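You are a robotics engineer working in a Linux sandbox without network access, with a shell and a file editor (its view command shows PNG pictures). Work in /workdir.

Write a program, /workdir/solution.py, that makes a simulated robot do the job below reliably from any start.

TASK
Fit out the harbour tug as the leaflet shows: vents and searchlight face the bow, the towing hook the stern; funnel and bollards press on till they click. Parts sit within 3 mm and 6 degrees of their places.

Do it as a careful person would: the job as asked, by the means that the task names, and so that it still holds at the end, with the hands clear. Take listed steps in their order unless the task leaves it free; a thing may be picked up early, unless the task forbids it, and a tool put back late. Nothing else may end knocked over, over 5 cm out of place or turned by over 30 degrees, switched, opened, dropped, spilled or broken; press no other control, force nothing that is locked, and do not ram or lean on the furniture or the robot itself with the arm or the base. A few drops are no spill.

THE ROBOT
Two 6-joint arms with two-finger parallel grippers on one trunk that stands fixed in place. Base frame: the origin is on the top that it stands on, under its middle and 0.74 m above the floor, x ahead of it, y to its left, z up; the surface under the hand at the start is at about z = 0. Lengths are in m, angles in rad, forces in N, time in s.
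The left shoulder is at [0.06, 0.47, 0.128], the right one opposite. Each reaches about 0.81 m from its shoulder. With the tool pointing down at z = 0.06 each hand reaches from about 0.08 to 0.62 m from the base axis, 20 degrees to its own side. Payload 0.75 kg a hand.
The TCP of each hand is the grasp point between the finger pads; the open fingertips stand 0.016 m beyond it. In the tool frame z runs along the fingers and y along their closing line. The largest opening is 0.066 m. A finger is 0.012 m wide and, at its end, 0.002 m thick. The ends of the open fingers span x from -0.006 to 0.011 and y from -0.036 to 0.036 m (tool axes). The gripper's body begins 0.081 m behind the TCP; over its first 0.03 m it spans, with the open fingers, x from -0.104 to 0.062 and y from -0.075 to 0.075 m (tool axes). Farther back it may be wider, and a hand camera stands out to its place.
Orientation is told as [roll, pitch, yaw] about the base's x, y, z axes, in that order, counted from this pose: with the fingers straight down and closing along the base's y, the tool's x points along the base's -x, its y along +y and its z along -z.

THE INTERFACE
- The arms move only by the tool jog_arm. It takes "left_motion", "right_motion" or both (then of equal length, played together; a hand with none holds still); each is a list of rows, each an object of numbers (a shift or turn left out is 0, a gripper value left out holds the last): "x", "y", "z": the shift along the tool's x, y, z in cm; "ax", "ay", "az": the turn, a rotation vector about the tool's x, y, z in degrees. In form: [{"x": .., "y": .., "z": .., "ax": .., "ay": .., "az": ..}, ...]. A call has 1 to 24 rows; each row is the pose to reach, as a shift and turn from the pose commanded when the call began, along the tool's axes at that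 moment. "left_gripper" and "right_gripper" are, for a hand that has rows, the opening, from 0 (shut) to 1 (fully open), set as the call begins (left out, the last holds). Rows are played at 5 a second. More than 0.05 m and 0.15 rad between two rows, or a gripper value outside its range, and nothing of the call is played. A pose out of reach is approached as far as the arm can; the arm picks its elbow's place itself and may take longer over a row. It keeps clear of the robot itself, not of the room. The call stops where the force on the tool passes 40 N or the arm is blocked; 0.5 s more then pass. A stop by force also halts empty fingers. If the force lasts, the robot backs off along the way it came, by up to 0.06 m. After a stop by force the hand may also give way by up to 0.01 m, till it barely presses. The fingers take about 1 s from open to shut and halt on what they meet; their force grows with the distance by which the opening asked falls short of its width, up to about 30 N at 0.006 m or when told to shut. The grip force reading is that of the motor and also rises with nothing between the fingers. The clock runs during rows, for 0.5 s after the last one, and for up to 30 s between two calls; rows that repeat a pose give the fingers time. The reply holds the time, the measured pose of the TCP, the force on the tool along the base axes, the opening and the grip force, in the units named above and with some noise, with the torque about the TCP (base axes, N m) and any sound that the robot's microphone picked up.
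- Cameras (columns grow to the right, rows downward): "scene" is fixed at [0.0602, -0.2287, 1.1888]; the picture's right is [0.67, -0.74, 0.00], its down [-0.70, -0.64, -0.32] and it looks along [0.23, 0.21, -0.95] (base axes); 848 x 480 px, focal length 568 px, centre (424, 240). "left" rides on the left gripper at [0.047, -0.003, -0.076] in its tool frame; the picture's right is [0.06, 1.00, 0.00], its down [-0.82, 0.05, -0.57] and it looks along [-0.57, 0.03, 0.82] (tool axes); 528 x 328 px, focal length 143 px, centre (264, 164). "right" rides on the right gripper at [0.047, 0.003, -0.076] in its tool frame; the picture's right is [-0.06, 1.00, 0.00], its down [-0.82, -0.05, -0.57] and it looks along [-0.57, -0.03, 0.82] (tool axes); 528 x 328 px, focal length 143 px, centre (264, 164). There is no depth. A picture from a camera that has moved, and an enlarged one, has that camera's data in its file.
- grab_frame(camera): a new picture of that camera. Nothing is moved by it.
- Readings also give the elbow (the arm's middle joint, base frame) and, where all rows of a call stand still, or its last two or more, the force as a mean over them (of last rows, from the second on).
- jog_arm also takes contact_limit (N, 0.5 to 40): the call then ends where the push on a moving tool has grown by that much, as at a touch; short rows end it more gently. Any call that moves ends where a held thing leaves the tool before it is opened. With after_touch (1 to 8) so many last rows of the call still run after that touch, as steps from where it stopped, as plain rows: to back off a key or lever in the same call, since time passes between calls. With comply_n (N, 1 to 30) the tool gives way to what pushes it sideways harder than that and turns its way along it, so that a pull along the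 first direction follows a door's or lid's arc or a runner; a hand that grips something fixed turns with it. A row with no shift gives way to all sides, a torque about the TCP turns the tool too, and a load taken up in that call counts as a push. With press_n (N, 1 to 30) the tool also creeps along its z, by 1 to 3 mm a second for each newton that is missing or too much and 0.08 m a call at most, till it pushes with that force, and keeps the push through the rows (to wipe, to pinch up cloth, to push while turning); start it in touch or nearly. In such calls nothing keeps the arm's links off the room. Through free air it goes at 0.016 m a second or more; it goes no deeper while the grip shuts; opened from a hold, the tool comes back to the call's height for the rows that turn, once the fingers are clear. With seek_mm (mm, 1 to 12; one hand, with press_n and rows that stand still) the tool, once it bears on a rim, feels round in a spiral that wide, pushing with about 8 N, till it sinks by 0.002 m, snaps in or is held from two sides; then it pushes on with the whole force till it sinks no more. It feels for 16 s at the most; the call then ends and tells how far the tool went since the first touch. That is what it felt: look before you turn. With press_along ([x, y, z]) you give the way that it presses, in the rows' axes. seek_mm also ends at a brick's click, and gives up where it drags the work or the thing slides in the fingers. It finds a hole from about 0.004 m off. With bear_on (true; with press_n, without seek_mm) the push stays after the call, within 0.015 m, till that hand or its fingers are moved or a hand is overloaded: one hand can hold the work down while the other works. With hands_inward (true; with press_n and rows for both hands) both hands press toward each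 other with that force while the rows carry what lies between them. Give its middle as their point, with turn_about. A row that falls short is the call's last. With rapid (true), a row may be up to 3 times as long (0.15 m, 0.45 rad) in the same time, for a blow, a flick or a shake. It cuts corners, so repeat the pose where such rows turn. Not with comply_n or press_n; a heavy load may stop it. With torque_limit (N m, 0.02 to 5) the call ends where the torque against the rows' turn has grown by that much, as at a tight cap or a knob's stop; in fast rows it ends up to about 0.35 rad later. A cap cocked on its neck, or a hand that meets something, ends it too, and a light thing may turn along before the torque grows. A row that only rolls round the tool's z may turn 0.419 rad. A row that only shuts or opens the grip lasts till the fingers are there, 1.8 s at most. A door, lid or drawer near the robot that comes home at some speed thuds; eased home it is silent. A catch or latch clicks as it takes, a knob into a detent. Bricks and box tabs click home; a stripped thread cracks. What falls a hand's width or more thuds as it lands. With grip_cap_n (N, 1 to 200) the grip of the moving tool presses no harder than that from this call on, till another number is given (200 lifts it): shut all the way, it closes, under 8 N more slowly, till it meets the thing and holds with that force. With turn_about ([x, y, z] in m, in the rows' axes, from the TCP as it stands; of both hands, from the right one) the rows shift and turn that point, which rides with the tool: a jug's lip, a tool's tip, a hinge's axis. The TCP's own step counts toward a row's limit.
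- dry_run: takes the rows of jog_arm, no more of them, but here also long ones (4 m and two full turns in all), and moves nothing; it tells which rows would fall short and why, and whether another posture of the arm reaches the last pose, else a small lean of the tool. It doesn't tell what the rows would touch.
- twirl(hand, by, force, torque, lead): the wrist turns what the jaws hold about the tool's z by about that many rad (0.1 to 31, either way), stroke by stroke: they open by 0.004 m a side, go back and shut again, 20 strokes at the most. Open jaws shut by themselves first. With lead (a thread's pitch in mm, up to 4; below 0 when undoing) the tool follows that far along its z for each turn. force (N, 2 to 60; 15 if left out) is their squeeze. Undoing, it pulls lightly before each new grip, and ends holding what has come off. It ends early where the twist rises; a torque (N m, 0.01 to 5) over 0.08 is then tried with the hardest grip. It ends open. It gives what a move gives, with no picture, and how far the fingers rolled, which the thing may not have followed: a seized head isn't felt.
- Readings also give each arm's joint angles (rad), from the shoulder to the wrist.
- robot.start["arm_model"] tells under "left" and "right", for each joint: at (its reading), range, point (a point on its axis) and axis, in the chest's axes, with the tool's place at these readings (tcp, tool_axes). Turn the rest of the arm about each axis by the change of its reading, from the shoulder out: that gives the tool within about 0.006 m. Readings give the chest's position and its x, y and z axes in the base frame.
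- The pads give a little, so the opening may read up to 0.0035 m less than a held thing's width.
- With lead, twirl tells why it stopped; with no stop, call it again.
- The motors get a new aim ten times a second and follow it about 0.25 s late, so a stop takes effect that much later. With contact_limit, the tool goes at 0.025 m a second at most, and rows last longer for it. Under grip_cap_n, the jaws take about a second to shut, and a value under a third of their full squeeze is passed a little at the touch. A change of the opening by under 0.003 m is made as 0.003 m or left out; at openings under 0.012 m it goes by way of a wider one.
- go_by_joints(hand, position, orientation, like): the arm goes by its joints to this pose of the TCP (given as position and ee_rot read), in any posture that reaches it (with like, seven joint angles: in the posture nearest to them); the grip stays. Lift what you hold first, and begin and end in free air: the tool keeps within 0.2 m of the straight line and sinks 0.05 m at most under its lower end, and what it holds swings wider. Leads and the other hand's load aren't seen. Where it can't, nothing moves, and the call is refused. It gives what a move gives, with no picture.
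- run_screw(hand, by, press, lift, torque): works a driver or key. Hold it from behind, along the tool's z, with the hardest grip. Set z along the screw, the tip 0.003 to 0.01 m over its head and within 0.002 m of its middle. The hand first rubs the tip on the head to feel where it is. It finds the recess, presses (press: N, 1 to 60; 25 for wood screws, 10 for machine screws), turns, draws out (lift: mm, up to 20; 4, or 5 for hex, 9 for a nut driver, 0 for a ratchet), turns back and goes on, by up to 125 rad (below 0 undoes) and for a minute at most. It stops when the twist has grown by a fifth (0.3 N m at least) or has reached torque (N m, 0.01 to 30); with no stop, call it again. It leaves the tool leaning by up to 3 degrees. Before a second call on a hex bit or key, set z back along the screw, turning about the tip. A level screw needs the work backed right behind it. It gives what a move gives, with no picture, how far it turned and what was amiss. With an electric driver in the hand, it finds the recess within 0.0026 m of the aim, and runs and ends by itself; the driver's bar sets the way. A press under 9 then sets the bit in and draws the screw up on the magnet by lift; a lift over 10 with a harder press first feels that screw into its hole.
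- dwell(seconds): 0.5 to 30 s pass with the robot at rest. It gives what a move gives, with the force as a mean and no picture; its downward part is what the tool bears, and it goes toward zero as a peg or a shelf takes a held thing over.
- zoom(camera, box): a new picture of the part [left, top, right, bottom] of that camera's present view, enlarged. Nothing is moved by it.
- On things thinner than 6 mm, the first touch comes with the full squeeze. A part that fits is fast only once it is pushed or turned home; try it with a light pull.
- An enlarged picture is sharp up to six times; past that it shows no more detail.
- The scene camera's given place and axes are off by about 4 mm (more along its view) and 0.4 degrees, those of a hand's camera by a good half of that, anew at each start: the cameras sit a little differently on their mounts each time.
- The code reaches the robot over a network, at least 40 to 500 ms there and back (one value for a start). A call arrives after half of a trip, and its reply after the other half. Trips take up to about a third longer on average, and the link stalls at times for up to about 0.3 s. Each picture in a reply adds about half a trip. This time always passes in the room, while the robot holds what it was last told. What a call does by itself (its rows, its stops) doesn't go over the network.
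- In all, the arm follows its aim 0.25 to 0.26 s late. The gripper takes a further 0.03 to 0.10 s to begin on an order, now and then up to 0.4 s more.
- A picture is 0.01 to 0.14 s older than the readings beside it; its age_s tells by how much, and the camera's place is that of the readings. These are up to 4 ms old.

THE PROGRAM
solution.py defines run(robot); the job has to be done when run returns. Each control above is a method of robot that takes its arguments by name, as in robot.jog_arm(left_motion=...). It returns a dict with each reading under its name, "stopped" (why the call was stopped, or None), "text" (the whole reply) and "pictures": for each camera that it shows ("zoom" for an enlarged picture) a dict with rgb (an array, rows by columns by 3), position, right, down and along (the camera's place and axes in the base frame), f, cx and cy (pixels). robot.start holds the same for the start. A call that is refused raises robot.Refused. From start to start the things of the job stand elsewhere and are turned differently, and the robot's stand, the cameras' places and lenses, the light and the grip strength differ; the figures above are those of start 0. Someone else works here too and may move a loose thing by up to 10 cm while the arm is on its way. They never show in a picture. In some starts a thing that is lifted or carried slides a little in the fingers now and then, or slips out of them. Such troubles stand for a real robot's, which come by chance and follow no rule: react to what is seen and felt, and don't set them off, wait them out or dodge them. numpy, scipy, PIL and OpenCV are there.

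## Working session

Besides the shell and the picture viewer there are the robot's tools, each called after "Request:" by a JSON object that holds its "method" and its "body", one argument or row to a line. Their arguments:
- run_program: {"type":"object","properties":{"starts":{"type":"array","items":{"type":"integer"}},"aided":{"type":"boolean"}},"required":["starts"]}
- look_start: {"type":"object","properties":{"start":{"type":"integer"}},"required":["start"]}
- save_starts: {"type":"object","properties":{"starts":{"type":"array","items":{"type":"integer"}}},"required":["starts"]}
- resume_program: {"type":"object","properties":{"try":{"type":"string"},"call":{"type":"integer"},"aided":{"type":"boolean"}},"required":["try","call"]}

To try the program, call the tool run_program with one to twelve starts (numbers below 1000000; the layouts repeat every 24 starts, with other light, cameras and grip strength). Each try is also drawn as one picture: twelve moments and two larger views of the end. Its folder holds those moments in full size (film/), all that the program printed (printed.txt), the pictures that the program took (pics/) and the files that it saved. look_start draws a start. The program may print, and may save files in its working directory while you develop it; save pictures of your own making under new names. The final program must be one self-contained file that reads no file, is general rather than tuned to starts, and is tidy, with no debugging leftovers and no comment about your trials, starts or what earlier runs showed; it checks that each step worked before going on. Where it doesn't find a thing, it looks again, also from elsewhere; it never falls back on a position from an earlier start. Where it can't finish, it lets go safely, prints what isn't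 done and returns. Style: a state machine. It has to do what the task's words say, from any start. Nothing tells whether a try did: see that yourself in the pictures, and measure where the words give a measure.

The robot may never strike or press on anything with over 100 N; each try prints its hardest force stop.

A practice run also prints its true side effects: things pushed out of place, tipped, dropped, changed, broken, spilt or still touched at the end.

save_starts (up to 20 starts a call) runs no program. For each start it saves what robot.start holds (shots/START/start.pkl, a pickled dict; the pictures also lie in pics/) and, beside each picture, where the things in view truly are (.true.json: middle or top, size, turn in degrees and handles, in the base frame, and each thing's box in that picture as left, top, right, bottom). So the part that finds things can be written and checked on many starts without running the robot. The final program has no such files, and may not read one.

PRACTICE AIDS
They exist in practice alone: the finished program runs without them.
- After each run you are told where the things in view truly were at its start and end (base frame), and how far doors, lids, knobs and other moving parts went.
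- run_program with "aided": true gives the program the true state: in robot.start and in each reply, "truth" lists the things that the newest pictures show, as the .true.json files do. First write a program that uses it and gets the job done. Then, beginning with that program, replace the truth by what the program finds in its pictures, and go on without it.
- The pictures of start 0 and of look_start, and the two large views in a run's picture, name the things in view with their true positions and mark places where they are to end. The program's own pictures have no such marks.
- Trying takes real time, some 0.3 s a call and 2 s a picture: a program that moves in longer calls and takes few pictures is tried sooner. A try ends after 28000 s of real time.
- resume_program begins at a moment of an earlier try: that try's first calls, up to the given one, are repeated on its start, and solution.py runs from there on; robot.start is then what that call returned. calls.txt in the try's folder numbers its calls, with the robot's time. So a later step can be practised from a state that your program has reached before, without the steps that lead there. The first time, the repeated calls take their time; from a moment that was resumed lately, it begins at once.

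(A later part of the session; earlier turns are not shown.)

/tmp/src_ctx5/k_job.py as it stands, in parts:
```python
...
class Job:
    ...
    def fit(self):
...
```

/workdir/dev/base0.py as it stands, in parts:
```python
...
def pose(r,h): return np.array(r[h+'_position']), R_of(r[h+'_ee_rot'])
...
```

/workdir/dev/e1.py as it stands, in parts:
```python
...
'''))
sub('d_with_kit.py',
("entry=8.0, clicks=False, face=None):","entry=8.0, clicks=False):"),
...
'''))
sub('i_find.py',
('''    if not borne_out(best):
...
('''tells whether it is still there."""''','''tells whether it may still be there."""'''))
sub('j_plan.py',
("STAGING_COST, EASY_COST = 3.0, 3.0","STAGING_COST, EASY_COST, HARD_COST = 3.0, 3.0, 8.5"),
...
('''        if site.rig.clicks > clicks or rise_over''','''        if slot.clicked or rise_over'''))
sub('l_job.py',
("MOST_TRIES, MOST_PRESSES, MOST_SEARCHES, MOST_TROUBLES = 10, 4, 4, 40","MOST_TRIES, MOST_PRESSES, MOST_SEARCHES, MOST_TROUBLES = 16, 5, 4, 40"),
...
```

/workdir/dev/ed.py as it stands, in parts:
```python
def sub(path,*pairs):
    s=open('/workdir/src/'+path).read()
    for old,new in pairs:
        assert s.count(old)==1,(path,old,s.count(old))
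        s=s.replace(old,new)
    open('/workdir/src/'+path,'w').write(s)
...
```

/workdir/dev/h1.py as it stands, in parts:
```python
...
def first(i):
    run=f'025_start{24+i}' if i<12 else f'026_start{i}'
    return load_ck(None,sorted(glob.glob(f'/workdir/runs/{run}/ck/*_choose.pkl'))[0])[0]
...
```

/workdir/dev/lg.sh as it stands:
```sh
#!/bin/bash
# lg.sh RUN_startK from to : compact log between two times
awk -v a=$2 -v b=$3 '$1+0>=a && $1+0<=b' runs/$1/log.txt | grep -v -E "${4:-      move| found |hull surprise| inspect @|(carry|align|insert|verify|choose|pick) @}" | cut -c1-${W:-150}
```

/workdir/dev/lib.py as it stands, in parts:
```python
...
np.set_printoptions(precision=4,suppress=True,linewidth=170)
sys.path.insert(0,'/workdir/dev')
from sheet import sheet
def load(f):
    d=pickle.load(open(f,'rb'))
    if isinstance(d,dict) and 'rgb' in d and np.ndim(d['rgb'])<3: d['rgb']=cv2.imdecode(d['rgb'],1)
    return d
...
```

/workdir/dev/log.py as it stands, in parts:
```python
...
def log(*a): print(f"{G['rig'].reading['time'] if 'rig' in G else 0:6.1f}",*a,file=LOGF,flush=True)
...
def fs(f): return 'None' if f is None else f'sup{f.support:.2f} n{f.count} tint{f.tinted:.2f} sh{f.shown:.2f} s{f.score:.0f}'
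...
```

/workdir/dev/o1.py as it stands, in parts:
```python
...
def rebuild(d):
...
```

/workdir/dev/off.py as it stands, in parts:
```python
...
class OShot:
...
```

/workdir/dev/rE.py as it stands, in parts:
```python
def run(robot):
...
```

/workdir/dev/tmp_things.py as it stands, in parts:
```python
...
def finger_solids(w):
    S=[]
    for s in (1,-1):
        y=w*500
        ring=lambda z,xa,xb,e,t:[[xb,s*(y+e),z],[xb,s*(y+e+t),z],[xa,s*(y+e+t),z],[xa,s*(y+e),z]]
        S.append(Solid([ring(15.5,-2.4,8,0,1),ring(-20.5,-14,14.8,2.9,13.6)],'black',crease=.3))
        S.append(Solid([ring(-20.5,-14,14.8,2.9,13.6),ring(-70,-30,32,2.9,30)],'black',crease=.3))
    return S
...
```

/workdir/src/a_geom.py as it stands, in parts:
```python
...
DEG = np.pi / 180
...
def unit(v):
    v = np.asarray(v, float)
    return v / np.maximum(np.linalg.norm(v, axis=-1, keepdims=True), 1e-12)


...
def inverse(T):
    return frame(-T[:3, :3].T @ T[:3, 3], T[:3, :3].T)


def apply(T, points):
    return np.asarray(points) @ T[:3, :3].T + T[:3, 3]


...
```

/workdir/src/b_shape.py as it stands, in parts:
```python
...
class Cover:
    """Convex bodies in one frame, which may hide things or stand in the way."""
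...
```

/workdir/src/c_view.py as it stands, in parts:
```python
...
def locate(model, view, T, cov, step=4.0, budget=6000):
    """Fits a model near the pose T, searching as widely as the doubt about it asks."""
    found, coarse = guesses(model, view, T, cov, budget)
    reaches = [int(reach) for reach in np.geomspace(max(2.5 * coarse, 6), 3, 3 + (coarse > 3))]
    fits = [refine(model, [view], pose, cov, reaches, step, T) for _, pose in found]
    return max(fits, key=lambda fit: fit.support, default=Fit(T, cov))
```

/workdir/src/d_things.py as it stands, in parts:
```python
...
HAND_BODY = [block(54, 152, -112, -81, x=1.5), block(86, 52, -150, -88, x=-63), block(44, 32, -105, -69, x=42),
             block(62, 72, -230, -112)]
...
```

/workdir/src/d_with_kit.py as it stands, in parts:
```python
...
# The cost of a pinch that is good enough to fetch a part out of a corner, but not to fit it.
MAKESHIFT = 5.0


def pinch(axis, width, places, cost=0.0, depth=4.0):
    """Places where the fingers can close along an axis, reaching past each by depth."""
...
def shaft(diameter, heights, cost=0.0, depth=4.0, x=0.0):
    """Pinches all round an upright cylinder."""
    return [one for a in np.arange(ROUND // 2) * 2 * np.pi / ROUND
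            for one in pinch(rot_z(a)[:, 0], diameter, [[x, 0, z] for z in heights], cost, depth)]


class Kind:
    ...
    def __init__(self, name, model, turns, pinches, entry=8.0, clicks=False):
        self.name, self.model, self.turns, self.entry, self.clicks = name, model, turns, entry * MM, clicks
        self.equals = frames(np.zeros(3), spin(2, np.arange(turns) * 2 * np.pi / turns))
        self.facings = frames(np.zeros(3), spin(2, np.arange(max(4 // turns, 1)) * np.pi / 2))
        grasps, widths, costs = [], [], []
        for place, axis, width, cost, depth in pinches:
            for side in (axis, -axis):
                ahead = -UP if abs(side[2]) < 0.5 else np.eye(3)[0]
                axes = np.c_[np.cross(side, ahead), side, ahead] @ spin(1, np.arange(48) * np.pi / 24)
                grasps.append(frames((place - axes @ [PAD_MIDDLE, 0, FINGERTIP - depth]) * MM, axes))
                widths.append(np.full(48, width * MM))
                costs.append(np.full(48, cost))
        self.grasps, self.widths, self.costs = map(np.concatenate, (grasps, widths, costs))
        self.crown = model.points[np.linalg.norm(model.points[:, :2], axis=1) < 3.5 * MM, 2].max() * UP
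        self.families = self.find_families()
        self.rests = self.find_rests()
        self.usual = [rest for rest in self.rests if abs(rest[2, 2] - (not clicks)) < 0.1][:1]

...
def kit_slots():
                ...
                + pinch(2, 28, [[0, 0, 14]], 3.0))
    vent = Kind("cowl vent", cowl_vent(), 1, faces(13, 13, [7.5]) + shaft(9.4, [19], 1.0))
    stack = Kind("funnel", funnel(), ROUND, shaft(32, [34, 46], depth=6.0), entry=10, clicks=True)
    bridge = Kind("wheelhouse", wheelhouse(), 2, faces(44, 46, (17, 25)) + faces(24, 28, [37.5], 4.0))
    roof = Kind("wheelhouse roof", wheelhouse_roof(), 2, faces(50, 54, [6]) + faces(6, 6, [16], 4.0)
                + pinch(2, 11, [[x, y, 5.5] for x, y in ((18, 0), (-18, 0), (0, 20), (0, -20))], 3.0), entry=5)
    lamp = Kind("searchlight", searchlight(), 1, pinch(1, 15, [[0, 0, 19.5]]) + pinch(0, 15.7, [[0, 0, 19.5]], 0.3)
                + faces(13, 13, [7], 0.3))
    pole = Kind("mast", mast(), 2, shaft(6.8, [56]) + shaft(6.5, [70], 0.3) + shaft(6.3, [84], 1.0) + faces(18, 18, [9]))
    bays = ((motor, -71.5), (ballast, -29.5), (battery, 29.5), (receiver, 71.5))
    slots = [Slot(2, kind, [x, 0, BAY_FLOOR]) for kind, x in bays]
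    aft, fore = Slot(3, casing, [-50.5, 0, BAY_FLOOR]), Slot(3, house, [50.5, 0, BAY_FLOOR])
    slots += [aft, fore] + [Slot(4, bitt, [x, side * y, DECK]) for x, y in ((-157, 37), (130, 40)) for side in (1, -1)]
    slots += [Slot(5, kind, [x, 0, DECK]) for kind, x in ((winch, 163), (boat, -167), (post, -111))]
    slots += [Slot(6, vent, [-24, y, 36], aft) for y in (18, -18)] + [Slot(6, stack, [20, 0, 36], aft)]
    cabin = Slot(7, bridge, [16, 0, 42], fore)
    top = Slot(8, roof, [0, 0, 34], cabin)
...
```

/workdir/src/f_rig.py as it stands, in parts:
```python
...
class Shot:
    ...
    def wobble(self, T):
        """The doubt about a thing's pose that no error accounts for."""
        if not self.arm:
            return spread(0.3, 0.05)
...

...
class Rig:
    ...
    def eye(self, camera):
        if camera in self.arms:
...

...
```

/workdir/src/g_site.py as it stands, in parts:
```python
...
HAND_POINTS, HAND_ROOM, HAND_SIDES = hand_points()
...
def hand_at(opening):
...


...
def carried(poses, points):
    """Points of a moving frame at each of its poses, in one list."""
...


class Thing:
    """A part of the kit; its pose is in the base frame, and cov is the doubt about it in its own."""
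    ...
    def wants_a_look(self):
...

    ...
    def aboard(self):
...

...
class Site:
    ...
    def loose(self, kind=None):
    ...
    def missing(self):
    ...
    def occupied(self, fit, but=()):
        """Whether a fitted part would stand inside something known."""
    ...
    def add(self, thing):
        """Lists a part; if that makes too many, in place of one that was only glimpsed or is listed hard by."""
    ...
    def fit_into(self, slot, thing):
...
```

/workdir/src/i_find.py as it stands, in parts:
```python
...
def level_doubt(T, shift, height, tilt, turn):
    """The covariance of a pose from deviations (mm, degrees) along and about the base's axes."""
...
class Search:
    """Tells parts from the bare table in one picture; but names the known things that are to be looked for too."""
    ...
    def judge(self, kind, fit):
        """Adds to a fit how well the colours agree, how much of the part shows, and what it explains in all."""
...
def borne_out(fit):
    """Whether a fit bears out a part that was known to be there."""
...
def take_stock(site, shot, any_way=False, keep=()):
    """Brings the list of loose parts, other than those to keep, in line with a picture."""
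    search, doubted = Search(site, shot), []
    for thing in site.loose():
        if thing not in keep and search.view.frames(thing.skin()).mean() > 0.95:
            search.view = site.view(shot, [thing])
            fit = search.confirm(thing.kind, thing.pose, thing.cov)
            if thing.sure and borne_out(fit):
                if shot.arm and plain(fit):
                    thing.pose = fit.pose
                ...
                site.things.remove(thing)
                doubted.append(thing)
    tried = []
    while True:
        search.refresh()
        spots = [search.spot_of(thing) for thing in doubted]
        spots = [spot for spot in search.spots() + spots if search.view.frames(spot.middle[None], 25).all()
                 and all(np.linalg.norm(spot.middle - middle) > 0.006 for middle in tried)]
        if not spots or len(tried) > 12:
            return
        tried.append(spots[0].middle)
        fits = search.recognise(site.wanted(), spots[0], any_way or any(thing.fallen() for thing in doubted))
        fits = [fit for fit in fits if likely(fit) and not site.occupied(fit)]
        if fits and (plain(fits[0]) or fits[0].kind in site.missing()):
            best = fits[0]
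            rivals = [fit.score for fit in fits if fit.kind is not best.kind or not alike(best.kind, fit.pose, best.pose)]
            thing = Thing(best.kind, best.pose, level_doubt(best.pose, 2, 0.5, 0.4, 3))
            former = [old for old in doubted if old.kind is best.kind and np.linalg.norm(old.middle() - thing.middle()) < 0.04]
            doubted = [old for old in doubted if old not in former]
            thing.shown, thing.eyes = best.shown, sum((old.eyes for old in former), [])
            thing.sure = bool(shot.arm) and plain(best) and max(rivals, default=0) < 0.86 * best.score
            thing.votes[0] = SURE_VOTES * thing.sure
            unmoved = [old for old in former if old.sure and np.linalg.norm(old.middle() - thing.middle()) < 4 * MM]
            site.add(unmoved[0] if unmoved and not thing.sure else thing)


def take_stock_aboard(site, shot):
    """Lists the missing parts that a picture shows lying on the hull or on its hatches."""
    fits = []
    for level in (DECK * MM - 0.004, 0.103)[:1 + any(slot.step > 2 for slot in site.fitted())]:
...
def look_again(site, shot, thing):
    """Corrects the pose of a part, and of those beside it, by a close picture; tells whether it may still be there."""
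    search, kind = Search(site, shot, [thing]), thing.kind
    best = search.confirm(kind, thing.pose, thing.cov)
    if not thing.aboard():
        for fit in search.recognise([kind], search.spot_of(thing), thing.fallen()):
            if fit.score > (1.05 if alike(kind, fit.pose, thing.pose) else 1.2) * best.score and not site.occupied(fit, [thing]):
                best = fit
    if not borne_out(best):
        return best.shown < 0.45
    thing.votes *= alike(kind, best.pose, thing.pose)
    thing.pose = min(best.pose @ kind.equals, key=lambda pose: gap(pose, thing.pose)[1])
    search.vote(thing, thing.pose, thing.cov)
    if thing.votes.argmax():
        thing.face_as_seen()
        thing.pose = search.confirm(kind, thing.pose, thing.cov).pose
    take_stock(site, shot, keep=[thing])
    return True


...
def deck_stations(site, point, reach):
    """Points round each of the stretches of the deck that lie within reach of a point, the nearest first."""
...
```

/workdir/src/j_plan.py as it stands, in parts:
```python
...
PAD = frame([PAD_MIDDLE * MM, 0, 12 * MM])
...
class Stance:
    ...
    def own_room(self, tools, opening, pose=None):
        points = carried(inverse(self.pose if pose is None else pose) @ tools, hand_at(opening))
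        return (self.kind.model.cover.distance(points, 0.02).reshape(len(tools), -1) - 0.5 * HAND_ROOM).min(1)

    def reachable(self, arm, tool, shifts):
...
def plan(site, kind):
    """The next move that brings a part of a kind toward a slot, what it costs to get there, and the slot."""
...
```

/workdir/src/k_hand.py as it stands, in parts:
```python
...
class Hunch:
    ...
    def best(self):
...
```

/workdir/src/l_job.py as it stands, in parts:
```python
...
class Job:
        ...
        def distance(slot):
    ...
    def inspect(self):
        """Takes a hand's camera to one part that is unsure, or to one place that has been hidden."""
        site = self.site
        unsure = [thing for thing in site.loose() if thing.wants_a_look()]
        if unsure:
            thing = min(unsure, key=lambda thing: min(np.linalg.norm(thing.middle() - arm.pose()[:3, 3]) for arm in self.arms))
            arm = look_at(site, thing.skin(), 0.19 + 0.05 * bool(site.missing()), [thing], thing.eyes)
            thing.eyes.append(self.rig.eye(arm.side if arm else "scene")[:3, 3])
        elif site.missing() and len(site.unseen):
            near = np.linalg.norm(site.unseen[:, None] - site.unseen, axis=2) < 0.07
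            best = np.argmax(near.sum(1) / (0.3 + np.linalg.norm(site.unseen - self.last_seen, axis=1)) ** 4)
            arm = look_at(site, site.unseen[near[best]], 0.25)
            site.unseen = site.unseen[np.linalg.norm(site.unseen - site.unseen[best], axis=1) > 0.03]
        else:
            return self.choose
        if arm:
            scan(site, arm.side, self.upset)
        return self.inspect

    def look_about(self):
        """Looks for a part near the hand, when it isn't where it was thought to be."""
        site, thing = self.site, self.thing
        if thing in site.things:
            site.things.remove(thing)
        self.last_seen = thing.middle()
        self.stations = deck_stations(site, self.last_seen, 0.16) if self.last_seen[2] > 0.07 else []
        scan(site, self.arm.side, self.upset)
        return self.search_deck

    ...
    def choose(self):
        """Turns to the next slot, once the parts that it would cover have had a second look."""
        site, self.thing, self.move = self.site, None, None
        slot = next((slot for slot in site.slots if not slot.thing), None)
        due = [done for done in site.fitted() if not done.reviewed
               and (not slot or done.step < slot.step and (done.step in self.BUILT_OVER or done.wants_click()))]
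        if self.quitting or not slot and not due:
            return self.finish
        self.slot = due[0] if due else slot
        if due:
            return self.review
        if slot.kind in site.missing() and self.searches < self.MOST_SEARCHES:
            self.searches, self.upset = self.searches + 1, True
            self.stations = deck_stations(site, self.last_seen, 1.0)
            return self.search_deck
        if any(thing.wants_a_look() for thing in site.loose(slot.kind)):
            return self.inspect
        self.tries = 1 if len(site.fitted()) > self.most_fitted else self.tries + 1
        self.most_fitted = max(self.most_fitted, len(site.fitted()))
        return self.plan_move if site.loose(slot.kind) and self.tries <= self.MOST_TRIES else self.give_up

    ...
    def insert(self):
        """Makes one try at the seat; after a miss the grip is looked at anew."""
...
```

```bash
cd /workdir && cat > /tmp/e11.py <<'EOF'
import sys; sys.path.insert(0,'/workdir/dev')
from ed import *
sub('i_find.py',
("""        if not spots or len(tried) > 12:
            return
""","""        if not spots or len(tried) > 12:
            break
"""),
("""            site.add(unmoved[0] if unmoved and not thing.sure else thing)
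""","""            site.add(unmoved[0] if unmoved and not thing.sure else thing)
    for old in doubted:
        if (old.sure or not old.eyes) and old.kind in site.missing() and not site.occupied(old):
            old.sure, old.shown, old.eyes = False, 0.5, []
            site.things.append(old)
"""),
('''    """Brings the list of loose parts, other than those to keep, in line with a picture."""''',
'''    """Brings the list of loose parts, but for those to keep, in line with a picture; one that seems gone gets a last look."""'''),
("""    if not borne_out(best):
        return best.shown < 0.45
""","""    if not borne_out(best) or thing.aboard() and best.support < 0.58:
        return best.shown < 0.45
"""))
sub('l_job.py',
("""        else:
            return self.choose
        if arm:
""","""        else:
            return self.search_deck if site.missing() and self.stations else self.choose
        if arm:
"""),
("""        self.stations = deck_stations(site, self.last_seen, 0.16) if self.last_seen[2] > 0.07 else []
""","""        deck_first = self.last_seen[2] > 0.07 and self.misses % 3 < 2
        self.stations = deck_stations(site, self.last_seen, 0.16) if deck_first else []
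"""),
("""        if slot.kind in site.missing() and self.searches < self.MOST_SEARCHES:
            self.searches, self.upset = self.searches + 1, True
            self.stations = deck_stations(site, self.last_seen, 1.0)
            return self.search_deck
        if any(thing.wants_a_look() for thing in site.loose(slot.kind)):
            return self.inspect
""","""        if any(thing.wants_a_look() for thing in site.loose()):
            return self.inspect
        if site.missing() and self.searches < (self.MOST_SEARCHES if slot.kind in site.missing() else 1):
            self.searches, self.upset = self.searches + 1, True
            self.stations = deck_stations(site, self.last_seen, 1.0) if slot.kind in site.missing() else []
            return self.survey
"""))
sub('j_plan.py',
("""        points = carried(inverse(self.pose if pose is None else pose) @ tools, hand_at(opening))
        return (self.kind.model.cover.distance(points, 0.02).reshape(len(tools), -1) - 0.5 * HAND_ROOM).min(1)
""","""        \"\"\"The least room between the hand and the part itself at each of the tool's poses.\"\"\"
        model, tools = self.kind.model, inverse(self.pose if pose is None else pose) @ tools
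        room = model.cover.distance(carried(tools, hand_at(opening)), 0.02).reshape(len(tools), -1) - 0.5 * HAND_ROOM
        if self.kind.slender:
            fingers = Cover([(solid, np.eye(4)) for solid in finger_solids(opening) + HAND_BODY])
            room = np.c_[room, fingers.distance(carried(np.linalg.inv(tools), model.points), 0.02).reshape(len(tools), -1)]
        return room.min(1)
"""))
sub('d_with_kit.py',
("""        self.crown =""","""        self.slender = model.size[2] > 2 * model.size[:2].max()
        self.costs += END_ON * self.slender * (np.abs(self.grasps[:, 2, :3] @ LENS_TO_PADS) > 0.95)
        self.crown ="""),
("""MAKESHIFT = 5.0
""","""MAKESHIFT = 5.0
# The cost of a grasp in which the hand's camera sees a slender part end on.
END_ON, LENS_TO_PADS = 3.0, unit([-0.44, 0.0, 0.9])
"""),
(" + shaft(6.3, [84], 1.0) + faces", " + faces"))
EOF
python3 /tmp/e11.py && cat dev/j4.py | head -50; cat dev/lib.py
```

```text
from plan_view import *
def acc(m,a): return f"{np.arccos(-a.tool[2,2])/DEG:.0f}d o{(a.opening-m.width)*1000:.0f} c{a.cost:.1f}{' side' if len(a.loaded)>1 else ''}"
def tell(m): 
    sk=gap(m.take.tool@m.take.grip,m.thing.pose)[1]/DEG
    return f"{m.thing.kind.name.split()[-1]} {m.arm.side[0]} w{m.width*1000:.0f} [{acc(m,m.take)}{f' skew{sk:.0f}' if sk>1 else ''}|{acc(m,m.leave)}] {'seat' if m.target.seated else 'stage'+str(m.target.pose[:2,3].round(2))}"
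def simulate(site,verbose=False):
    vetted=set()
    for n in range(50):
        step=min((s.step for s in site.slots if not s.thing),default=None)
        if step is None: return True
        move=None; t=time.time(); why=''
        if step>2:
            for th in site.loose():
                if th not in vetted:
                    move=forestall(site,th)
                    if move: why='FORESTALL '+th.kind.name; break
                    vetted.add(th)
        if not move:
            best=(np.inf,None,None)
            for slot in [s for s in site.slots if s.step==step and not s.thing]:
                for th in site.loose(slot.kind):
                    if best[0]>3+3*slot.kind.clicks:
                        m,c=plan(site,th,slot); best=min(best,(c,m,slot),key=lambda e:e[0])
            c,move,slot=best
            if c>7:
                for th in [th for th in site.loose() if site.slots_for(th.kind)[0].step==step]:
                    m=make_room(site,th)
                    if m: move=m; why='ROOM '+th.kind.name; break
        if not move: print('  STUCK',step,[(th.kind.name,th.middle().round(3)) for th in site.loose() if site.slots_for(th.kind)[0].step==step]); return False
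        if verbose or why or move.take.cost>3.5 or move.leave.cost>3.5 or time.time()-t>8: print('  ',why,tell(move),f'{time.time()-t:.0f}s')
        elif not move.target.seated: print('    +',move.thing.kind.name)
        th=move.thing; th.pose=move.target.pose
        if move.target.seated: th.slot=slot; slot.thing=th
if __name__=='__main__':
    for i in map(int,sys.argv[1:]):
        site=first(i).site; t0=time.time(); print(i); simulate(site,os.environ.get('V')); print('  ',round(time.time()-t0),'s',flush=True)
import glob,pickle,os,sys
exec(''.join(open(f).read() for f in sorted(glob.glob('/workdir/src/[a-y]_*.py'))))
np.set_printoptions(precision=4,suppress=True,linewidth=170)
sys.path.insert(0,'/workdir/dev')
from sheet import sheet
def load(f):
    d=pickle.load(open(f,'rb'))
    if isinstance(d,dict) and 'rgb' in d and np.ndim(d['rgb'])<3: d['rgb']=cv2.imdecode(d['rgb'],1)
    return d
def overlay(view,items,S=2,step=4,crop=None):
    im=cv2.resize(view.rgb[...,::-1],None,fx=S,fy=S,interpolation=cv2.INTER_CUBIC).copy(); ats=[]
    for k,(m,T) in enumerate(items):
        tr=view.outline(m,T,step); ats.append(tr.at)
        for a,w in zip(tr.at,tr.weight):
            p=(a+.5)*S-.5
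            cv2.circle(im,(int(p[0]*16),int(p[1]*16)),10,[(0,255,0),(255,0,255),(255,255,0)][k%3] if w>=1 else (255,128,0),-1,cv2.LINE_AA,4)
    if crop and len(ats[0]):
        c=((ats[0].min(0)+ats[0].max(0))/2*S).astype(int); im=cv2.getRectSubPix(im,crop,(float(c[0]),float(c[1])))
    return im
```

```bash
cd /workdir && cat dev/h1.py dev/off.py; cat dev/ck.py
```

```text
# hard parts in all layouts
from pv2 import *
from multiprocessing import Pool
def first(i):
    run=f'025_start{24+i}' if i<12 else f'026_start{i}'
    return load_ck(None,sorted(glob.glob(f'/workdir/runs/{run}/ck/*_choose.pkl'))[0])[0]
def one(i):
    site=first(i).site; arms=list(site.rig.arms.values()); out=[]
    for t in site.loose():
        if t.kind.name and Cover(site.solids(site.things)).distance(t.skin(),.08).min()>.05 and min(np.linalg.norm((t.middle()-a.chain.base[:3,3])[:2]) for a in arms)<.6: continue
        room=Room(site.solids(site.things)); c=least_cost(arms,source_of(arms,room,t))
        if c>4:
            st=source_of(arms,room,t); w=workable(arms,st,1); d=''
            if w: a=st.family_access(w[0][1],w[0][2]); d=f"{w[0][1].side[0]} w{t.kind.widths[w[0][2]]*1e3:.0f} lean{np.arccos(-a.tool[2,2])/DEG:.0f} sk{gap(a.tool@a.grip,t.pose)[1]/DEG:.0f}"
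            loc=apply(inverse(site.hull()),t.middle())*1e3
            out.append(f"{i} {t.kind.name} c{c:.1f} {d} at {(t.middle()[:2]*1e3).round()} hull {loc[:2].round()}")
    return out
if __name__=='__main__':
    for o in Pool(6).map(one,range(24)):
        for l in o: print(l)
# offline stand-ins for Site / Shot from saved pictures
from refit import *
import time
SLOTS=kit_slots(); KINDS=list(dict.fromkeys(s.kind for s in SLOTS)); KIND={k.name:k for k in KINDS}
KIND['tug searchlight']=KIND['searchlight']; KIND['deck bollard']=KIND['bollard']
class FakeRobot:
    def __init__(s,st): s.start=st
RIG=Rig(FakeRobot(load("/workdir/shots/0/start.pkl")),print)
class OShot:
    def __init__(s,f):
        s.d=d=load(f) if isinstance(f,str) else f; s.name=f; s.camera=d['cam']; s.view=View(d); s.arm=RIG.arms.get(s.camera); s.opening=d['opening']
        s.postures={RIG.arms[h]:p for h,p in d['arms']}
    def tool(s): return s.d['tool']
    def pose(s): return s.d['est']
    def wobble(s,T): return Shot.wobble(s,T)
    def doubt(s,T): A=adjoint(inverse(T)); return A@s.d['doubt0']@A.T+Shot.wobble(s,T)
def osite(d):
    site=Site(RIG); site.hull_start=d['hull']; site.leaflet=d['leaflet']; return site
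G={}; exec(open('/workdir/dev/ck.py').read())
Job.g=Job.hear
def ck(run,n=None):
    fs=sorted(glob.glob(f'/workdir/runs/{run}*/ck/[0-9]*.pkl')); f=fs[-1] if n is None else [f for f in fs if int(os.path.basename(f)[:4])==n][-1]
    return load_ck(None,f)[0]
import pickle,os,types,shutil
def save_ck(job,state,f):
    kinds={id(s.kind):('kind',s.kind.name) for s in job.site.slots}; kinds.update({id(s.kind.model):('model',s.kind.name) for s in job.site.slots})
    kinds[id(job.rig.robot)]=('robot',''); kinds[id(job.site.standing)]=('standing','')
    class P(pickle.Pickler):
        def persistent_id(s,o):
            if isinstance(o,(type,types.FunctionType)) and globals().get(o.__name__) is o: return ('global',o.__name__)
            return kinds.get(id(o))
    os.makedirs(os.path.dirname(f),exist_ok=True); job.rig.reading.pop('pictures',None)
    P(open(f,'wb')).dump((job,state,G.get('calls',0)))
def load_ck(robot,f):
    start=pickle.load(open(os.path.dirname(f)+'/start.pkl','rb')); fake=types.SimpleNamespace(start=start); fresh=Job(fake)
    if robot is not None: os.makedirs('ck',exist_ok=True); shutil.copy(os.path.dirname(f)+'/start.pkl','ck/start.pkl')
    K={s.kind.name:s.kind for s in fresh.site.slots}
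    class U(pickle.Unpickler):
        def persistent_load(s,p):
            a,n=p; return {'global':lambda:globals()[n],'kind':lambda:K[n],'model':lambda:K[n].model,'robot':lambda:robot or fake,'standing':lambda:fresh.site.standing}[a]()
    job,state,calls=U(open(f,'rb')).load(); th=Thing(fresh.site.slots[0].kind,np.eye(4),None)
    for o,n in [(job,fresh),(job.site,fresh.site),(job.rig,fresh.rig),*zip(job.arms,fresh.arms),*zip(job.site.slots,fresh.site.slots)]+[(t,th) for t in job.site.things]:
        for k,v in vars(n).items():
            if not hasattr(o,k): setattr(o,k,v)
    if robot is not None: job.rig.reading.update({k:v for k,v in robot.start.items() if k!='pictures'})
    return job,state,calls
```

```bash
cd /workdir && cat > dev/p3.py <<'EOF'
# mast plan in all layouts
from h1 import *
def one(i):
    site=first(i).site; arms=list(site.rig.arms.values())
    for slot in site.slots[:-1]:
        c=site.loose(slot.kind)
        site.fit_into(slot,c[0] if c else Thing(slot.kind,np.eye(4),None))
    t=time.time(); kind=site.slots[-1].kind; m,c,s=plan(site,kind)
    if not m: return f'{i} none'
    g=m.take.grip; eye=apply(inverse(g),np.array([.047,0,-.076])); ang=np.arccos(unit(eye-apply(inverse(g),PAD[:3,3])*[0,0,1])[2])/DEG
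    return f"{i} c{c:.1f} {m.arm.side[0]} {'seat' if m.target.seated else 'stage'} z{apply(inverse(g),PAD[:3,3])[2]*1e3:.0f} ang{ang:.0f} lean{np.arccos(np.clip(-g[2,2],-1,1))/DEG*np.sign(g[0,2]):.0f} o{(m.take.opening-m.width)*1e3:.0f} yard{abs(g[1,1]):.2f} {time.time()-t:.0f}s"
if __name__=='__main__':
    print([k.name for k in KINDS if k.slender])
    for o in Pool(2).map(one,range(24)): print(o)
EOF
time python3 dev/p3.py
```

```text
['cowl vent', 'mast']
0 c5.4 l seat z70 ang64 lean-38 o14 yard0.26 6s
1 c0.7 r seat z56 ang34 lean-7 o14 yard0.00 2s
2 c0.7 r seat z56 ang34 lean-7 o14 yard0.00 2s
3 c0.7 r seat z56 ang34 lean-7 o14 yard0.00 2s
4 c0.6 r seat z56 ang26 lean0 o14 yard0.00 1s
5 c0.6 r seat z56 ang26 lean0 o14 yard0.00 1s
6 c0.6 r seat z56 ang26 lean0 o14 yard0.00 1s
7 c4.3 r seat z70 ang49 lean-22 o6 yard0.26 3s
8 c0.6 r seat z56 ang26 lean0 o14 yard0.00 0s
9 c0.6 r seat z56 ang26 lean0 o14 yard0.00 1s
10 c1.8 r seat z56 ang41 lean-15 o14 yard0.26 0s
11 c0.6 r seat z56 ang26 lean0 o14 yard0.00 0s
12 c0.6 r seat z56 ang26 lean0 o14 yard0.00 0s
13 c0.6 r seat z56 ang26 lean0 o14 yard0.00 0s
14 c0.6 r seat z56 ang26 lean0 o14 yard0.00 0s
15 c1.0 r seat z56 ang19 lean7 o14 yard0.26 1s
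16 c0.6 r seat z56 ang26 lean0 o14 yard0.00 0s
17 c0.6 r seat z56 ang26 lean0 o14 yard0.00 0s
18 c0.7 r seat z56 ang34 lean-7 o14 yard0.00 2s
19 c0.6 r seat z56 ang26 lean0 o14 yard0.00 0s
20 c0.7 r seat z56 ang34 lean-7 o14 yard0.00 2s
21 c4.8 l stage z56 ang41 lean-15 o14 yard0.00 4s
22 c0.6 r seat z56 ang26 lean0 o14 yard0.00 1s
23 c1.0 r seat z56 ang41 lean-15 o14 yard0.26 0s
real	0m18.130s
user	0m31.410s
sys	0m1.046s
```

```bash
cd /workdir && sed -i 's/model.size\[2\] > 2 \* model.size/model.size[2] > 2.5 * model.size/' src/d_with_kit.py && for s in 44 46 57; do echo == $s; t=$(grep -m1 "approach.*wheelhouse roof" runs/027_start$s/log.txt | awk '{print $1}'); u=$(grep "approach.*mast" runs/027_start$s/log.txt | tail -1| awk '{print $1}'); W=140 dev/lg.sh 027_start$s $t $u "      move| found |hull surprise| inspect @|(carry|align|insert|verify|choose|pick) @| bear | grip " | head -42; done
```

```text
== 44
 895.1    ground [-0.2 -0.9 -0.6  0.  -0.1 -0.1]
 895.1    #237 seated True wheelhouse sup0.65 n575 tint0.58 sh0.99 s275 [ 0.6 -0.6 -0.5 -0.3  0.2  0.2] v [-523.]
 895.1 plan_move @682
 895.1 approach @682 wheelhouse roof right w50 [15d o14 c1.7 sk0|15d o14 c0.7] seat [257.  30.  10.]
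 903.8    #238 confirm wheelhouse roof sup0.93 n193 tint0.77 sh1.00 s156 [ 0.7 -0.5  0.4  0.  -0.   0.1]
 914.6    grasp True wheelhouse roof w 49.1 of 50.0
 918.4    ground [-0.2 -0.4  0.1 -0.1  0.  -0. ]
 922.4    TRY wheelhouse roof True 1 [-0.4 -0.8  0.   0.1  0.2  0. ] rise 0.2 lean 15
 928.1    ground [ 0.1  0.1 -0.1  0.  -0.  -0. ]
 928.1    #245 seated True wheelhouse roof sup0.81 n263 tint0.85 sh1.00 s112 [-0.3 -0.8  0.1  0.1 -0.3  0.1] v [-229.]
 928.1 review @709
 938.1    ground [-1.  -0.7  0.1 -0.  -0.   0. ]
 938.1    #248 seated True wheelhouse roof sup0.85 n264 tint0.83 sh1.00 s164 [ 0.   0.3  0.1 -0.1  0.  -0.1] v [-344.]
 938.1 plan_move @715
 938.1 approach @715 searchlight right w16 [22d o15 c0.5 sk0|22d o14 c0.6] seat [ 516. -197.   11.]
 945.6    #249 confirm searchlight sup0.80 n132 tint0.81 sh1.00 s85 [ 0.  -1.2  0.2  0.  -0.   0.4]
 953.5    grasp True searchlight w 13.9 of 15.7
 963.6    ground [-0.9 -2.1 -0.5 -0.2  0.1 -0.1]
 968.3    TRY searchlight True 1 [-1.5 -0.3 -1.4  0.   1.  -0.2] rise -1.3 lean 23
 973.3    ground [ 0.2  0.2 -0.2  0.  -0.   0. ]
 973.3 EVENT    #256 seated False searchlight sup0.79 n215 tint0.82 sh1.00 s85 [-1.3 -2.2 -1.5  0.4 -0.4  0.1] v [ -99.  -32. -103.]
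 983.3    ground [-0.2 -0.   0.  -0.   0.   0. ]
 983.3 EVENT    #259 seated False searchlight sup0.68 n229 tint0.84 sh0.99 s89 [-2.1 -1.6 -0.5  0.5 -0.3 -0.2] v [-160.  -61. -164.]
 985.6    ground [-0.3 -0.2 -0.  -0.1  0.1  0. ]
 985.6 EVENT    #262 seated False searchlight sup0.69 n251 tint0.84 sh0.93 s96 [-1.5 -2.2 -1.3  0.6 -0.8  0. ] v [-240.  -88. -270.]
 985.6 mend @751
 985.6 EVENT mend searchlight
 985.6 press @751
 993.6    ground [ 0.   0.1 -0.   0.  -0.   0.1]
1002.2 EVENT    click False searchlight F 23
1007.0    ground [-1.4 -1.3  0.2 -0.   0.1  0. ]
1007.0    #267 seated True searchlight sup0.76 n216 tint0.77 sh1.00 s85 [-0.1 -1.  -0.9 -0.4 -0.3 -0.4] v [-300. -118. -328.]
1007.0 plan_move @767
1007.0 approach @767 mast right w7 [0d o14 c0.0 sk0|0d o14 c0.0] seat [ 410. -331.   66.]
== 46
 842.7    ground [-1.6 -0.3 -0.5  0.1 -0.2 -0.1]
 842.7    #246 seated True wheelhouse sup0.67 n568 tint0.59 sh1.00 s294 [ 0.4  0.1 -0.4 -0.2  0.4  0.1] v [-560.]
 842.7 plan_move @650
 842.7 approach @650 wheelhouse roof right w54 [0d o12 c1.4 sk0|0d o12 c0.0] seat [ 356. -311.    9.]
 846.3    #247 confirm wheelhouse roof sup0.85 n258 tint0.91 sh1.00 s180 [ 0.8 -0.3  0.9 -0.3 -0.   0.3]
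 855.0    grasp True wheelhouse roof w 53.3 of 54.0
 858.6    ground [-0.1 -0.1 -0.3 -0.1  0.  -0. ]
 863.8    TRY wheelhouse roof False 1 [-0.7 -0.6  6.   0.4 -0.3 -0.1] rise 6.3 lean 0
 868.4    TRY wheelhouse roof False 2 [-0.5  0.2  8.4  0.3 -0.   0.1] rise 8.6 lean 0
 871.1    TRY wheelhouse roof False 3 [-1.3 -2.3  5.5 -0.3  0.3 -0. ] rise 5.8 lean 1
 874.0    TRY wheelhouse roof True 4 [ 0.  -1.2  0.6 -0.  -0.   0. ] rise 0.6 lean 0
 879.7    ground [ 0.2 -0.   0.2  0.  -0.   0.1]
 879.7    #257 seated True wheelhouse roof sup0.74 n350 tint0.81 sh1.00 s127 [-0.2 -0.7  0.4  0.2 -0.2  0. ] v [-261.]
 879.7 review @690
 887.4    ground [-1.3 -0.6 -0.1 -0.1  0.   0.1]
 887.4    #260 seated True wheelhouse roof sup0.87 n267 tint0.83 sh1.00 s168 [ 0.3  0.3 -0.2  0.   0.1 -0.2] v [-378.]
 887.4 plan_move @695
 887.4 approach @695 searchlight right w16 [8d o14 c0.2 sk0|8d o14 c0.1] seat [  54. -302.   12.]
 895.2    #261 confirm searchlight sup0.72 n164 tint0.81 sh1.00 s92 [-1.2  2.   0.1  0.1  0.  -0.4]
 902.2    grasp True searchlight w 14.1 of 15.7
 906.5    ground [-1.  -1.5 -0.3 -0.1  0.3 -0.1]
 911.2    TRY searchlight True 1 [-3.6 -0.5 -0.7  0.3  4.3 -0. ] rise -0.1 lean 8
 917.3    ground [ 0.1  0.2 -0.   0.1 -0.  -0. ]
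 917.3 EVENT    #268 seated False searchlight sup0.83 n235 tint0.73 sh1.00 s93 [-2.7 -3.  -1.2  0.7 -1.9  0.1] v [-108.  -28. -116.]
 927.5    ground [ 0.   0.4 -0.5  0.1 -0.  -0.1]
 927.5 EVENT    #271 seated False searchlight sup0.70 n229 tint0.86 sh0.97 s92 [-2.9 -1.7 -0.7  0.6 -0.2  0.4] v [-178.  -62. -187.]
 934.7    ground [-0.4 -0.1 -0.2 -0.1  0.1  0. ]
 934.7 EVENT    #274 seated False searchlight sup0.81 n228 tint0.61 sh0.93 s87 [-3.2 -1.9 -1.4  0.9 -0.8  0.3] v [-259.  -76. -266.]
 934.7 mend @732
 934.7 EVENT mend searchlight
 934.7 plan_move @732
 934.7 approach @732 searchlight right w15 [8d o14 c1.6 side sk0|7d o14 c0.1] seat [370. -58. 163.]
 939.6    #275 confirm searchlight sup0.83 n157 tint0.68 sh0.96 s95 [-0.   0.9 -0.1 -1.5  1.8  0.2]
 946.8    grasp True searchlight w 13.8 of 15.0
 948.7    ground [ 0.4  0.2  0.1  0.1 -0.1  0. ]
 953.3    TRY searchlight False 1 [-0.9 -1.3 10.6  0.  -0.2  0. ] rise 10.6 lean 5
 955.9    TRY searchlight False 2 [-0.6  0.6 12.4  0.2  0.   0. ] rise 12.4 lean 6
 960.3    TRY searchlight False 3 [ 0.9 -0.1 12.6  0.5 -0.4  0.2] rise 12.7 lean 6
 964.9    TRY searchlight True 4 [-2.9 -2.3 -1.5 -2.   0.2 -0. ] rise -1.2 lean 5
 968.6    ground [ 0.2  0.2 -0.   0.1 -0.   0. ]
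 968.6 EVENT    #285 seated False searchlight sup0.80 n253 tint0.62 sh0.92 s87 [-2.4 -1.5 -1.9  0.6  0.1  0.3] v [-413. -129. -430.]
 976.3    ground [ 0.1 -0.1  0.  -0.  -0.   0. ]
== 57
1386.4    ground [-0.8  0.7  0.6 -0.2 -0.2  0. ]
1386.4    #441 seated True wheelhouse sup0.60 n672 tint0.56 sh1.00 s282 [ 0.2 -0.5 -0.1 -0.   0.2  0.2] v [-486.]
1386.4 plan_move @1040
1386.4 approach @1040 wheelhouse roof right w54 [0d o12 c0.7 sk0|0d o12 c0.0] seat [  71. -236.   10.]
1396.5    #442 confirm wheelhouse roof sup0.89 n256 tint0.87 sh1.00 s205 [-0.6 -0.9 -0.   0.4  0.3 -0.4]
1404.8    grasp True wheelhouse roof w 53.1 of 54.0
1413.6    ground [ 0.  -0.1 -0.1 -0.1 -0.   0. ]
1419.7    TRY wheelhouse roof True 1 [-1.1  0.1  0.5  0.1 -0.1  0.1] rise 0.6 lean 0
1424.7    ground [-0.1 -0.1 -0.2 -0.   0.  -0. ]
1424.7    #449 seated True wheelhouse roof sup0.74 n356 tint0.79 sh1.00 s123 [-1.1 -0.1  0.   0.   0.  -0. ] v [-234.]
1424.7 review @1067
1432.9    ground [-1.3  0.4 -0.1 -0.   0.1 -0. ]
1432.9    #452 seated True wheelhouse roof sup0.81 n267 tint0.81 sh1.00 s152 [-0.4  0.3  0.7 -0.4 -0.1 -0. ] v [-346.]
1432.9 plan_move @1072
1432.9 approach @1072 searchlight right w15 [8d o14 c0.1 sk0|8d o14 c0.1] seat [ 327. -337.   12.]
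1440.5    #453 confirm searchlight sup0.73 n167 tint0.74 sh1.00 s90 [-2.4 -2.   0.2  0.1  0.1  0.9]
1448.1    grasp True searchlight w 13.7 of 15.0
1451.9    ground [-1.3 -0.2  0.1  0.   0.1  0.2]
1458.2    TRY searchlight True 1 [-0.1 -2.4 -1.9 -0.9 -0.1  0.1] rise -1.8 lean 6
1462.3    ground [-0.7 -0.8 -0.6 -0.  -0.  -0.1]
1462.3    #460 seated True searchlight sup0.76 n250 tint0.81 sh1.00 s92 [-0.3 -0.9 -1.2 -0.1 -0.   0.2] v [-117.  -22. -113.]
1462.3 plan_move @1097
1462.3 approach @1097 mast right w7 [0d o14 c0.0 sk0|0d o14 c0.0] seat [ 440. -286.   66.]
```

```bash
cd /workdir && ls runs/027_start46 runs/027_start46/film; cat runs/027_start46/printed.txt; cat dev/o1.py | head -30; cat dev/show.py; cat src/f_rig.py | sed -n 1,127p
```

```text
runs/027_start46:
calls.txt
ck
d
events.txt
film.png
log.txt
moves.pkl
printed.txt
solution.py
The tug is fitted out.
fitted 20 time 1230.5 real 1328 cpu 145
# evidence for quarter turns in recorded pictures
from off import *
from multiprocessing import Pool
import types
NAMES=('searchlight','mast','towing post','cowl vent','engine casing','deckhouse','wheelhouse','wheelhouse roof','anchor winch','radio receiver','ballast weight')
def rebuild(d):
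    site=osite(d); cur=None
    for name,pose,cov,slot,grip,me in d['things']:
        t=Thing({s.kind.name:s.kind for s in site.slots}[name],pose,cov); site.things.append(t)
        if slot is not None: t.slot=site.slots[slot]; t.slot.thing=t
        if grip is not None: t.grip=grip; t.holder=RIG.arms[d['cam']] if d['cam'] in RIG.arms else True
        if me: cur=t
    for a in RIG.arms.values(): a.load=None
    if cur is not None and cur.holder and d['cam'] in RIG.arms: RIG.arms[d['cam']].load=cur
    return site,cur
def one(run):
    out=[]; fs=sorted(glob.glob(run+'/d/*.pkl')); greys={}
    for f in fs:
        st=f.split('_')[-1][:-4]
        if st not in ("approach","verify"): continue
        d=load(f); me=[t for t in d['things'] if t[5]]
        if not me or me[0][0] not in NAMES[:int(os.environ.get('N',4))]: continue
        site,t=rebuild(d); site.greys=greys; sh=OShot(d); kind=t.kind
        T=sh.tool()@t.grip if st=='align' else d['seat'] if st=='verify' else t.pose
        at=sh.view.put(sh.pose()).project(apply(T,kind.model.centre))
        if np.abs(at-sh.view.shape/2).max()>60 or sh.view.f<(300 if st!='approach' else 150): continue
        s=Search(site,sh,[t])
        cov=in_tool(t.grip,(2,.6,2),(2,4,2)) if st=='align' else level_doubt(T,1,.5,1,2)+sh.wobble(T) if st=='verify' else t.cov+sh.doubt(T)
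        fits=[]
        for k in range(4//kind.turns):
# show.py run n n n ... [-o]: pictures with overlay of believed things
from off import *
run=sys.argv[1]; ims=[]; W=int(os.environ.get('W',528))
for n in sys.argv[2:]:
    f=glob.glob(f'runs/{run}*/d/{int(n):03d}_*.pkl')[0]; d=load(f); v=View(d,d['est'])
    items=[(KIND[t[0]].model,t[1] if t[4] is None else d['tool']@t[4]) for t in d['things'] if t[5] and (t[4] is None or d['tool'] is not None)] if os.environ.get('O') else []
    im=overlay(v,items,1,6) if items else v.rgb[...,::-1].copy()
    cv2.putText(im,os.path.basename(f)[:-4],(3,14),0,.5,(0,255,255),1); ims.append(im)
sheet(ims,'t1.png',min(len(ims),int(os.environ.get('C',3))),W)

# ---------------------------------------------------------------- the robot and what it gets wrong

SAGGING = [1, 2, 4]


class Errors:
    """A running estimate of the joints' offsets and sag, the cameras' mounts and the hull's place."""

    BLOCKS = {"left": slice(0, 21), "right": slice(21, 42), "scene": slice(42, 48), "hull": slice(48, 54)}

    def __init__(self, arms):
        self.arms = arms
        joints = [0.02, 0.012, 0.015, 0.04, 0.025, 0.045]
        arm = np.r_[joints, 0.001, 0.002, 0.004, 3 * MM, 3 * MM, 2 * MM, 0.003, 0.003, 0.001, [2.3 * MM] * 3, [0.2 * DEG] * 3]
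        scene = np.r_[4 * MM, 4 * MM, 8 * MM, [0.45 * DEG] * 3]
        hull = np.r_[30 * MM, 30 * MM, 0.3 * MM, 0.03 * DEG, 0.03 * DEG, 4 * DEG]
        self.values, self.cov = np.zeros(54), np.diag(np.r_[arm, arm, scene, hull] ** 2)

    def of(self, name):
        return self.values[self.BLOCKS[name]]

    def of_joints(self, arm, q):
        values = self.of(arm.side)
        return values[:6] + arm.chain.weight(q) * (values[6:9] @ np.eye(6)[SAGGING])

    def of_mount(self, arm):
        return self.of(arm.side)[15:]

    def learn(self, reach, doubt, twist, left):
        """Takes in a fit: reach tells how the errors move the fitted pose, doubt and left its covariances."""
        gain = self.cov @ reach.T @ np.linalg.inv(doubt)
        self.values = self.values + gain @ twist
        self.cov = self.cov - gain @ (doubt - left) @ gain.T
        for side, arm in self.arms.items():
            arm.chain.base = arm.motors.base @ from_twist(self.of(side)[9:15])


class Shot:
    """A picture, with what the arm read when it was taken."""

    def __init__(self, rig, camera, picture):
        self.rig, self.camera, self.picture, self.view = rig, camera, picture, View(picture)
        self.arm = rig.arms.get(camera)
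        self.postures = {arm: (arm.joints(), arm.opening()) for arm in rig.arms.values() if arm is not self.arm}
        if self.arm:
            self.told, self.opening = self.arm.told_joints(), self.arm.opening()

    def tool(self):
        return self.arm.chain.pose(self.told + self.rig.errors.of_joints(self.arm, self.told))

    def pose(self):
        if self.arm:
            return self.tool() @ self.arm.lens()
        return self.view.told @ from_twist(self.rig.errors.of("scene"))

    def sight(self):
        return Camera(self.picture, self.pose())

    def reach(self, T):
        """How the errors move a thing at the pose T, as this picture shows it, in the thing's own frame."""
        reach = np.zeros((6, len(self.rig.errors.values)))
        block = reach[:, Errors.BLOCKS[self.camera]]
        block[:, -6:] = -adjoint(inverse(T) @ self.pose())
        if self.arm:
            joints = -adjoint(inverse(T) @ frame(self.tool()[:3, 3])) @ self.arm.chain.jacobian(self.told)
            block[:, :6], block[:, 6:9] = joints, (joints * self.arm.chain.weight(self.told))[:, SAGGING]
            block[:, 9:15] = -adjoint(inverse(T) @ self.arm.chain.base)
        return reach

    def wobble(self, T):
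        """The doubt about a thing's pose that no error accounts for."""
        if not self.arm:
            return spread(0.3, 0.05)
        carry = adjoint(inverse(T) @ self.tool())
        return carry @ spread(0.35, 0.12) @ carry.T

    def doubt(self, T):
        reach = self.reach(T)
        return reach @ self.rig.errors.cov @ reach.T + self.wobble(T)


class Rig:
    """The robot with its latest readings; the listener is told whether each sound was one of snapping on or popping off."""

    def __init__(self, robot, listener):
        self.robot, self.listener, self.reading = robot, listener, dict(robot.start)
        self.arms = {side: Arm(self, side) for side in SIDES}
        self.errors = Errors(self.arms)
        self.wide = {name: {key: value for key, value in picture.items() if key != "rgb"}
                     for name, picture in robot.start["pictures"].items()}
        self.shapes = {name: np.array(np.shape(picture["rgb"])[1::-1]) for name, picture in robot.start["pictures"].items()}

    def call(self, control, **arguments):
        try:
            reply = getattr(self.robot, control)(**arguments)
        except self.robot.Refused as refusal:
            raise Trouble(f"{control} was refused: {refusal}") from refusal
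        if "pictures" not in reply or not reply["pictures"]:
            self.reading.update(reply)
        for sound in re.findall("snap|click|pop", " ".join(re.findall("^heard.*", reply["text"], re.MULTILINE))):
            self.listener(sound != "pop")
        return reply

    def eye(self, camera):
        if camera in self.arms:
            return self.arms[camera].pose() @ self.arms[camera].lens()
        return camera_pose(self.wide[camera]) @ from_twist(self.errors.of("scene"))

    def shoot(self, camera, points=None, border=0.0, most=6.0):
        """Takes a picture, enlarged to show the points with a border (m) round them."""
        shape, lens = self.shapes[camera], self.wide[camera]
        if points is not None:
            local = apply(inverse(self.eye(camera)), points)
            scale = lens["f"] / np.maximum(local[:, 2:], 0.02)
            at = local[:, :2] * scale + [lens["cx"], lens["cy"]]
            low, high = np.clip((at - border * scale).min(0), 0, shape), np.clip((at + border * scale).max(0), 0, shape)
            share = max(((high - low) / shape).max(), 1 / most)
            if share < 0.95:
                return self.zoom(camera, (low + high) / 2, share)
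        return Shot(self, camera, self.call("grab_frame", camera=camera)["pictures"][camera])

    def zoom(self, camera, middle, share):
        shape = self.shapes[camera]
        corner = np.clip(middle - share * shape / 2, 0, (1 - share) * shape)
        box = np.r_[corner, np.minimum(corner + share * shape, shape)]
        return Shot(self, camera, self.call("zoom", camera=camera, box=box.tolist())["pictures"]["zoom"])ls: cannot access 'runs/027_start46/film': No such file or directory
```

```bash
cd /workdir && cat > dev/p4.py <<'EOF'
# bearer-relative offsets of seated parts
from o1 import *
def one(run):
    out=[]; fs=sorted(glob.glob(run+'/d/*_verify.pkl')); greys={}
    for k in range(0,len(fs)-2,3):
        d=load(fs[k+2])
        if d['slot'] is None: continue
        site,t=rebuild(d); site.greys=greys; slot=site.slots[d['slot']]
    return out
def one(run):
    out=[]; greys={}
    import re
    L=open(run+'/log.txt').read().split('\n')
    for i,l in enumerate(L):
        m=re.search(r'#(\d+) seated (\w+) (searchlight|wheelhouse roof|wheelhouse|deckhouse) sup',l)
        if not m: continue
        n=int(m[1]); d=load(glob.glob(f'{run}/d/{n:03d}_*')[0]); site,t=rebuild(d); site.greys=greys; slot=site.slots[d['slot']]; sh=OShot(d)
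        s=Search(site,sh,[t]); T=d['seat']; fit=s.judge(t.kind,locate(t.model,s.view,T,level_doubt(T,1.2,.6,.5,2)+sh.wobble(T),3,2500))
        H=d['hull']; rel=None; bs=0
        if slot.bearer:
            b=slot.bearer.thing; sb=OShot(load(glob.glob(f'{run}/d/{n-1:03d}_*')[0])); s2=Search(site,sb,[b])
            fb=s2.judge(b.kind,locate(b.model,s2.view,b.pose,level_doubt(b.pose,1.2,.4,.3,1)+sb.wobble(b.pose),3,1500))
            seat=fb.pose@slot.place; bs=fb.support; off=H[:3,:3].T@(fb.pose-b.pose)[:3,3]
        else: seat=T; off=np.zeros(3)
        out.append((m[3],run[-11:],n,m[2],H[:3,:3].T@(fit.pose-seat)[:3,3]*1e3,H[:3,:3].T@(fit.pose-T)[:3,3]*1e3,off*1e3,fit.support,bs))
    return out
if __name__=='__main__':
    runs=sum((sorted(glob.glob(f'/workdir/runs/{r}_*')) for r in sys.argv[1:]),[])
    R=sum(Pool(2).map(one,runs),[]); pickle.dump(R,open('/tmp/p4.pkl','wb'))
    np.set_printoptions(precision=2)
    for k in ('deckhouse','wheelhouse','wheelhouse roof','searchlight'):
        r=[x for x in R if x[0]==k and x[7]>.55]
        print(k,len(r)); 
        for j,nm in ((4,'vs wide bearer fit'),(5,'vs used seat'),(6,'bearer fit vs listed')):
            a=np.array([x[j] for x in r]); print('   ',nm,'mean',a.mean(0),'sd',a.std(0),'max',np.abs(a).max(0))
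EOF
time python3 dev/p4.py 026 027
```

```text
deckhouse 48
    vs wide bearer fit mean [0.02 0.03 0.28] sd [0.43 0.46 0.27] max [1.08 1.09 0.95]
    vs used seat mean [0.02 0.03 0.28] sd [0.43 0.46 0.27] max [1.08 1.09 0.95]
    bearer fit vs listed mean [0. 0. 0.] sd [0. 0. 0.] max [0. 0. 0.]
wheelhouse 42
    vs wide bearer fit mean [ 0.04 -0.09 -0.34] sd [0.37 0.46 0.31] max [1.24 1.03 1.05]
    vs used seat mean [ 0.15 -0.13 -0.31] sd [0.49 0.46 0.32] max [1.87 0.95 1.51]
    bearer fit vs listed mean [ 0.24 -0.43 -0.1 ] sd [0.67 0.6  0.52] max [2.76 1.67 1.82]
wheelhouse roof 42
    vs wide bearer fit mean [-0.02  0.16  0.05] sd [1.11 0.93 0.56] max [4.73 5.19 1.6 ]
    vs used seat mean [-0.1  -0.08  0.16] sd [0.56 0.5  0.35] max [1.29 1.28 0.82]
    bearer fit vs listed mean [-0.09 -0.59 -0.1 ] sd [0.93 0.88 0.22] max [3.82 4.34 0.43]
searchlight 66
    vs wide bearer fit mean [ 0.39 -0.02 -1.35] sd [0.69 0.26 0.32] max [1.48 0.8  2.1 ]
    vs used seat mean [ 1.06 -0.72 -1.34] sd [0.96 1.08 0.41] max [3.61 3.26 3.21]
    bearer fit vs listed mean [ 0.92 -1.07 -0.07] sd [1.18 1.24 0.41] max [3.32 4.75 1.46]
real	0m35.108s
user	1m7.918s
sys	0m0.539s
```

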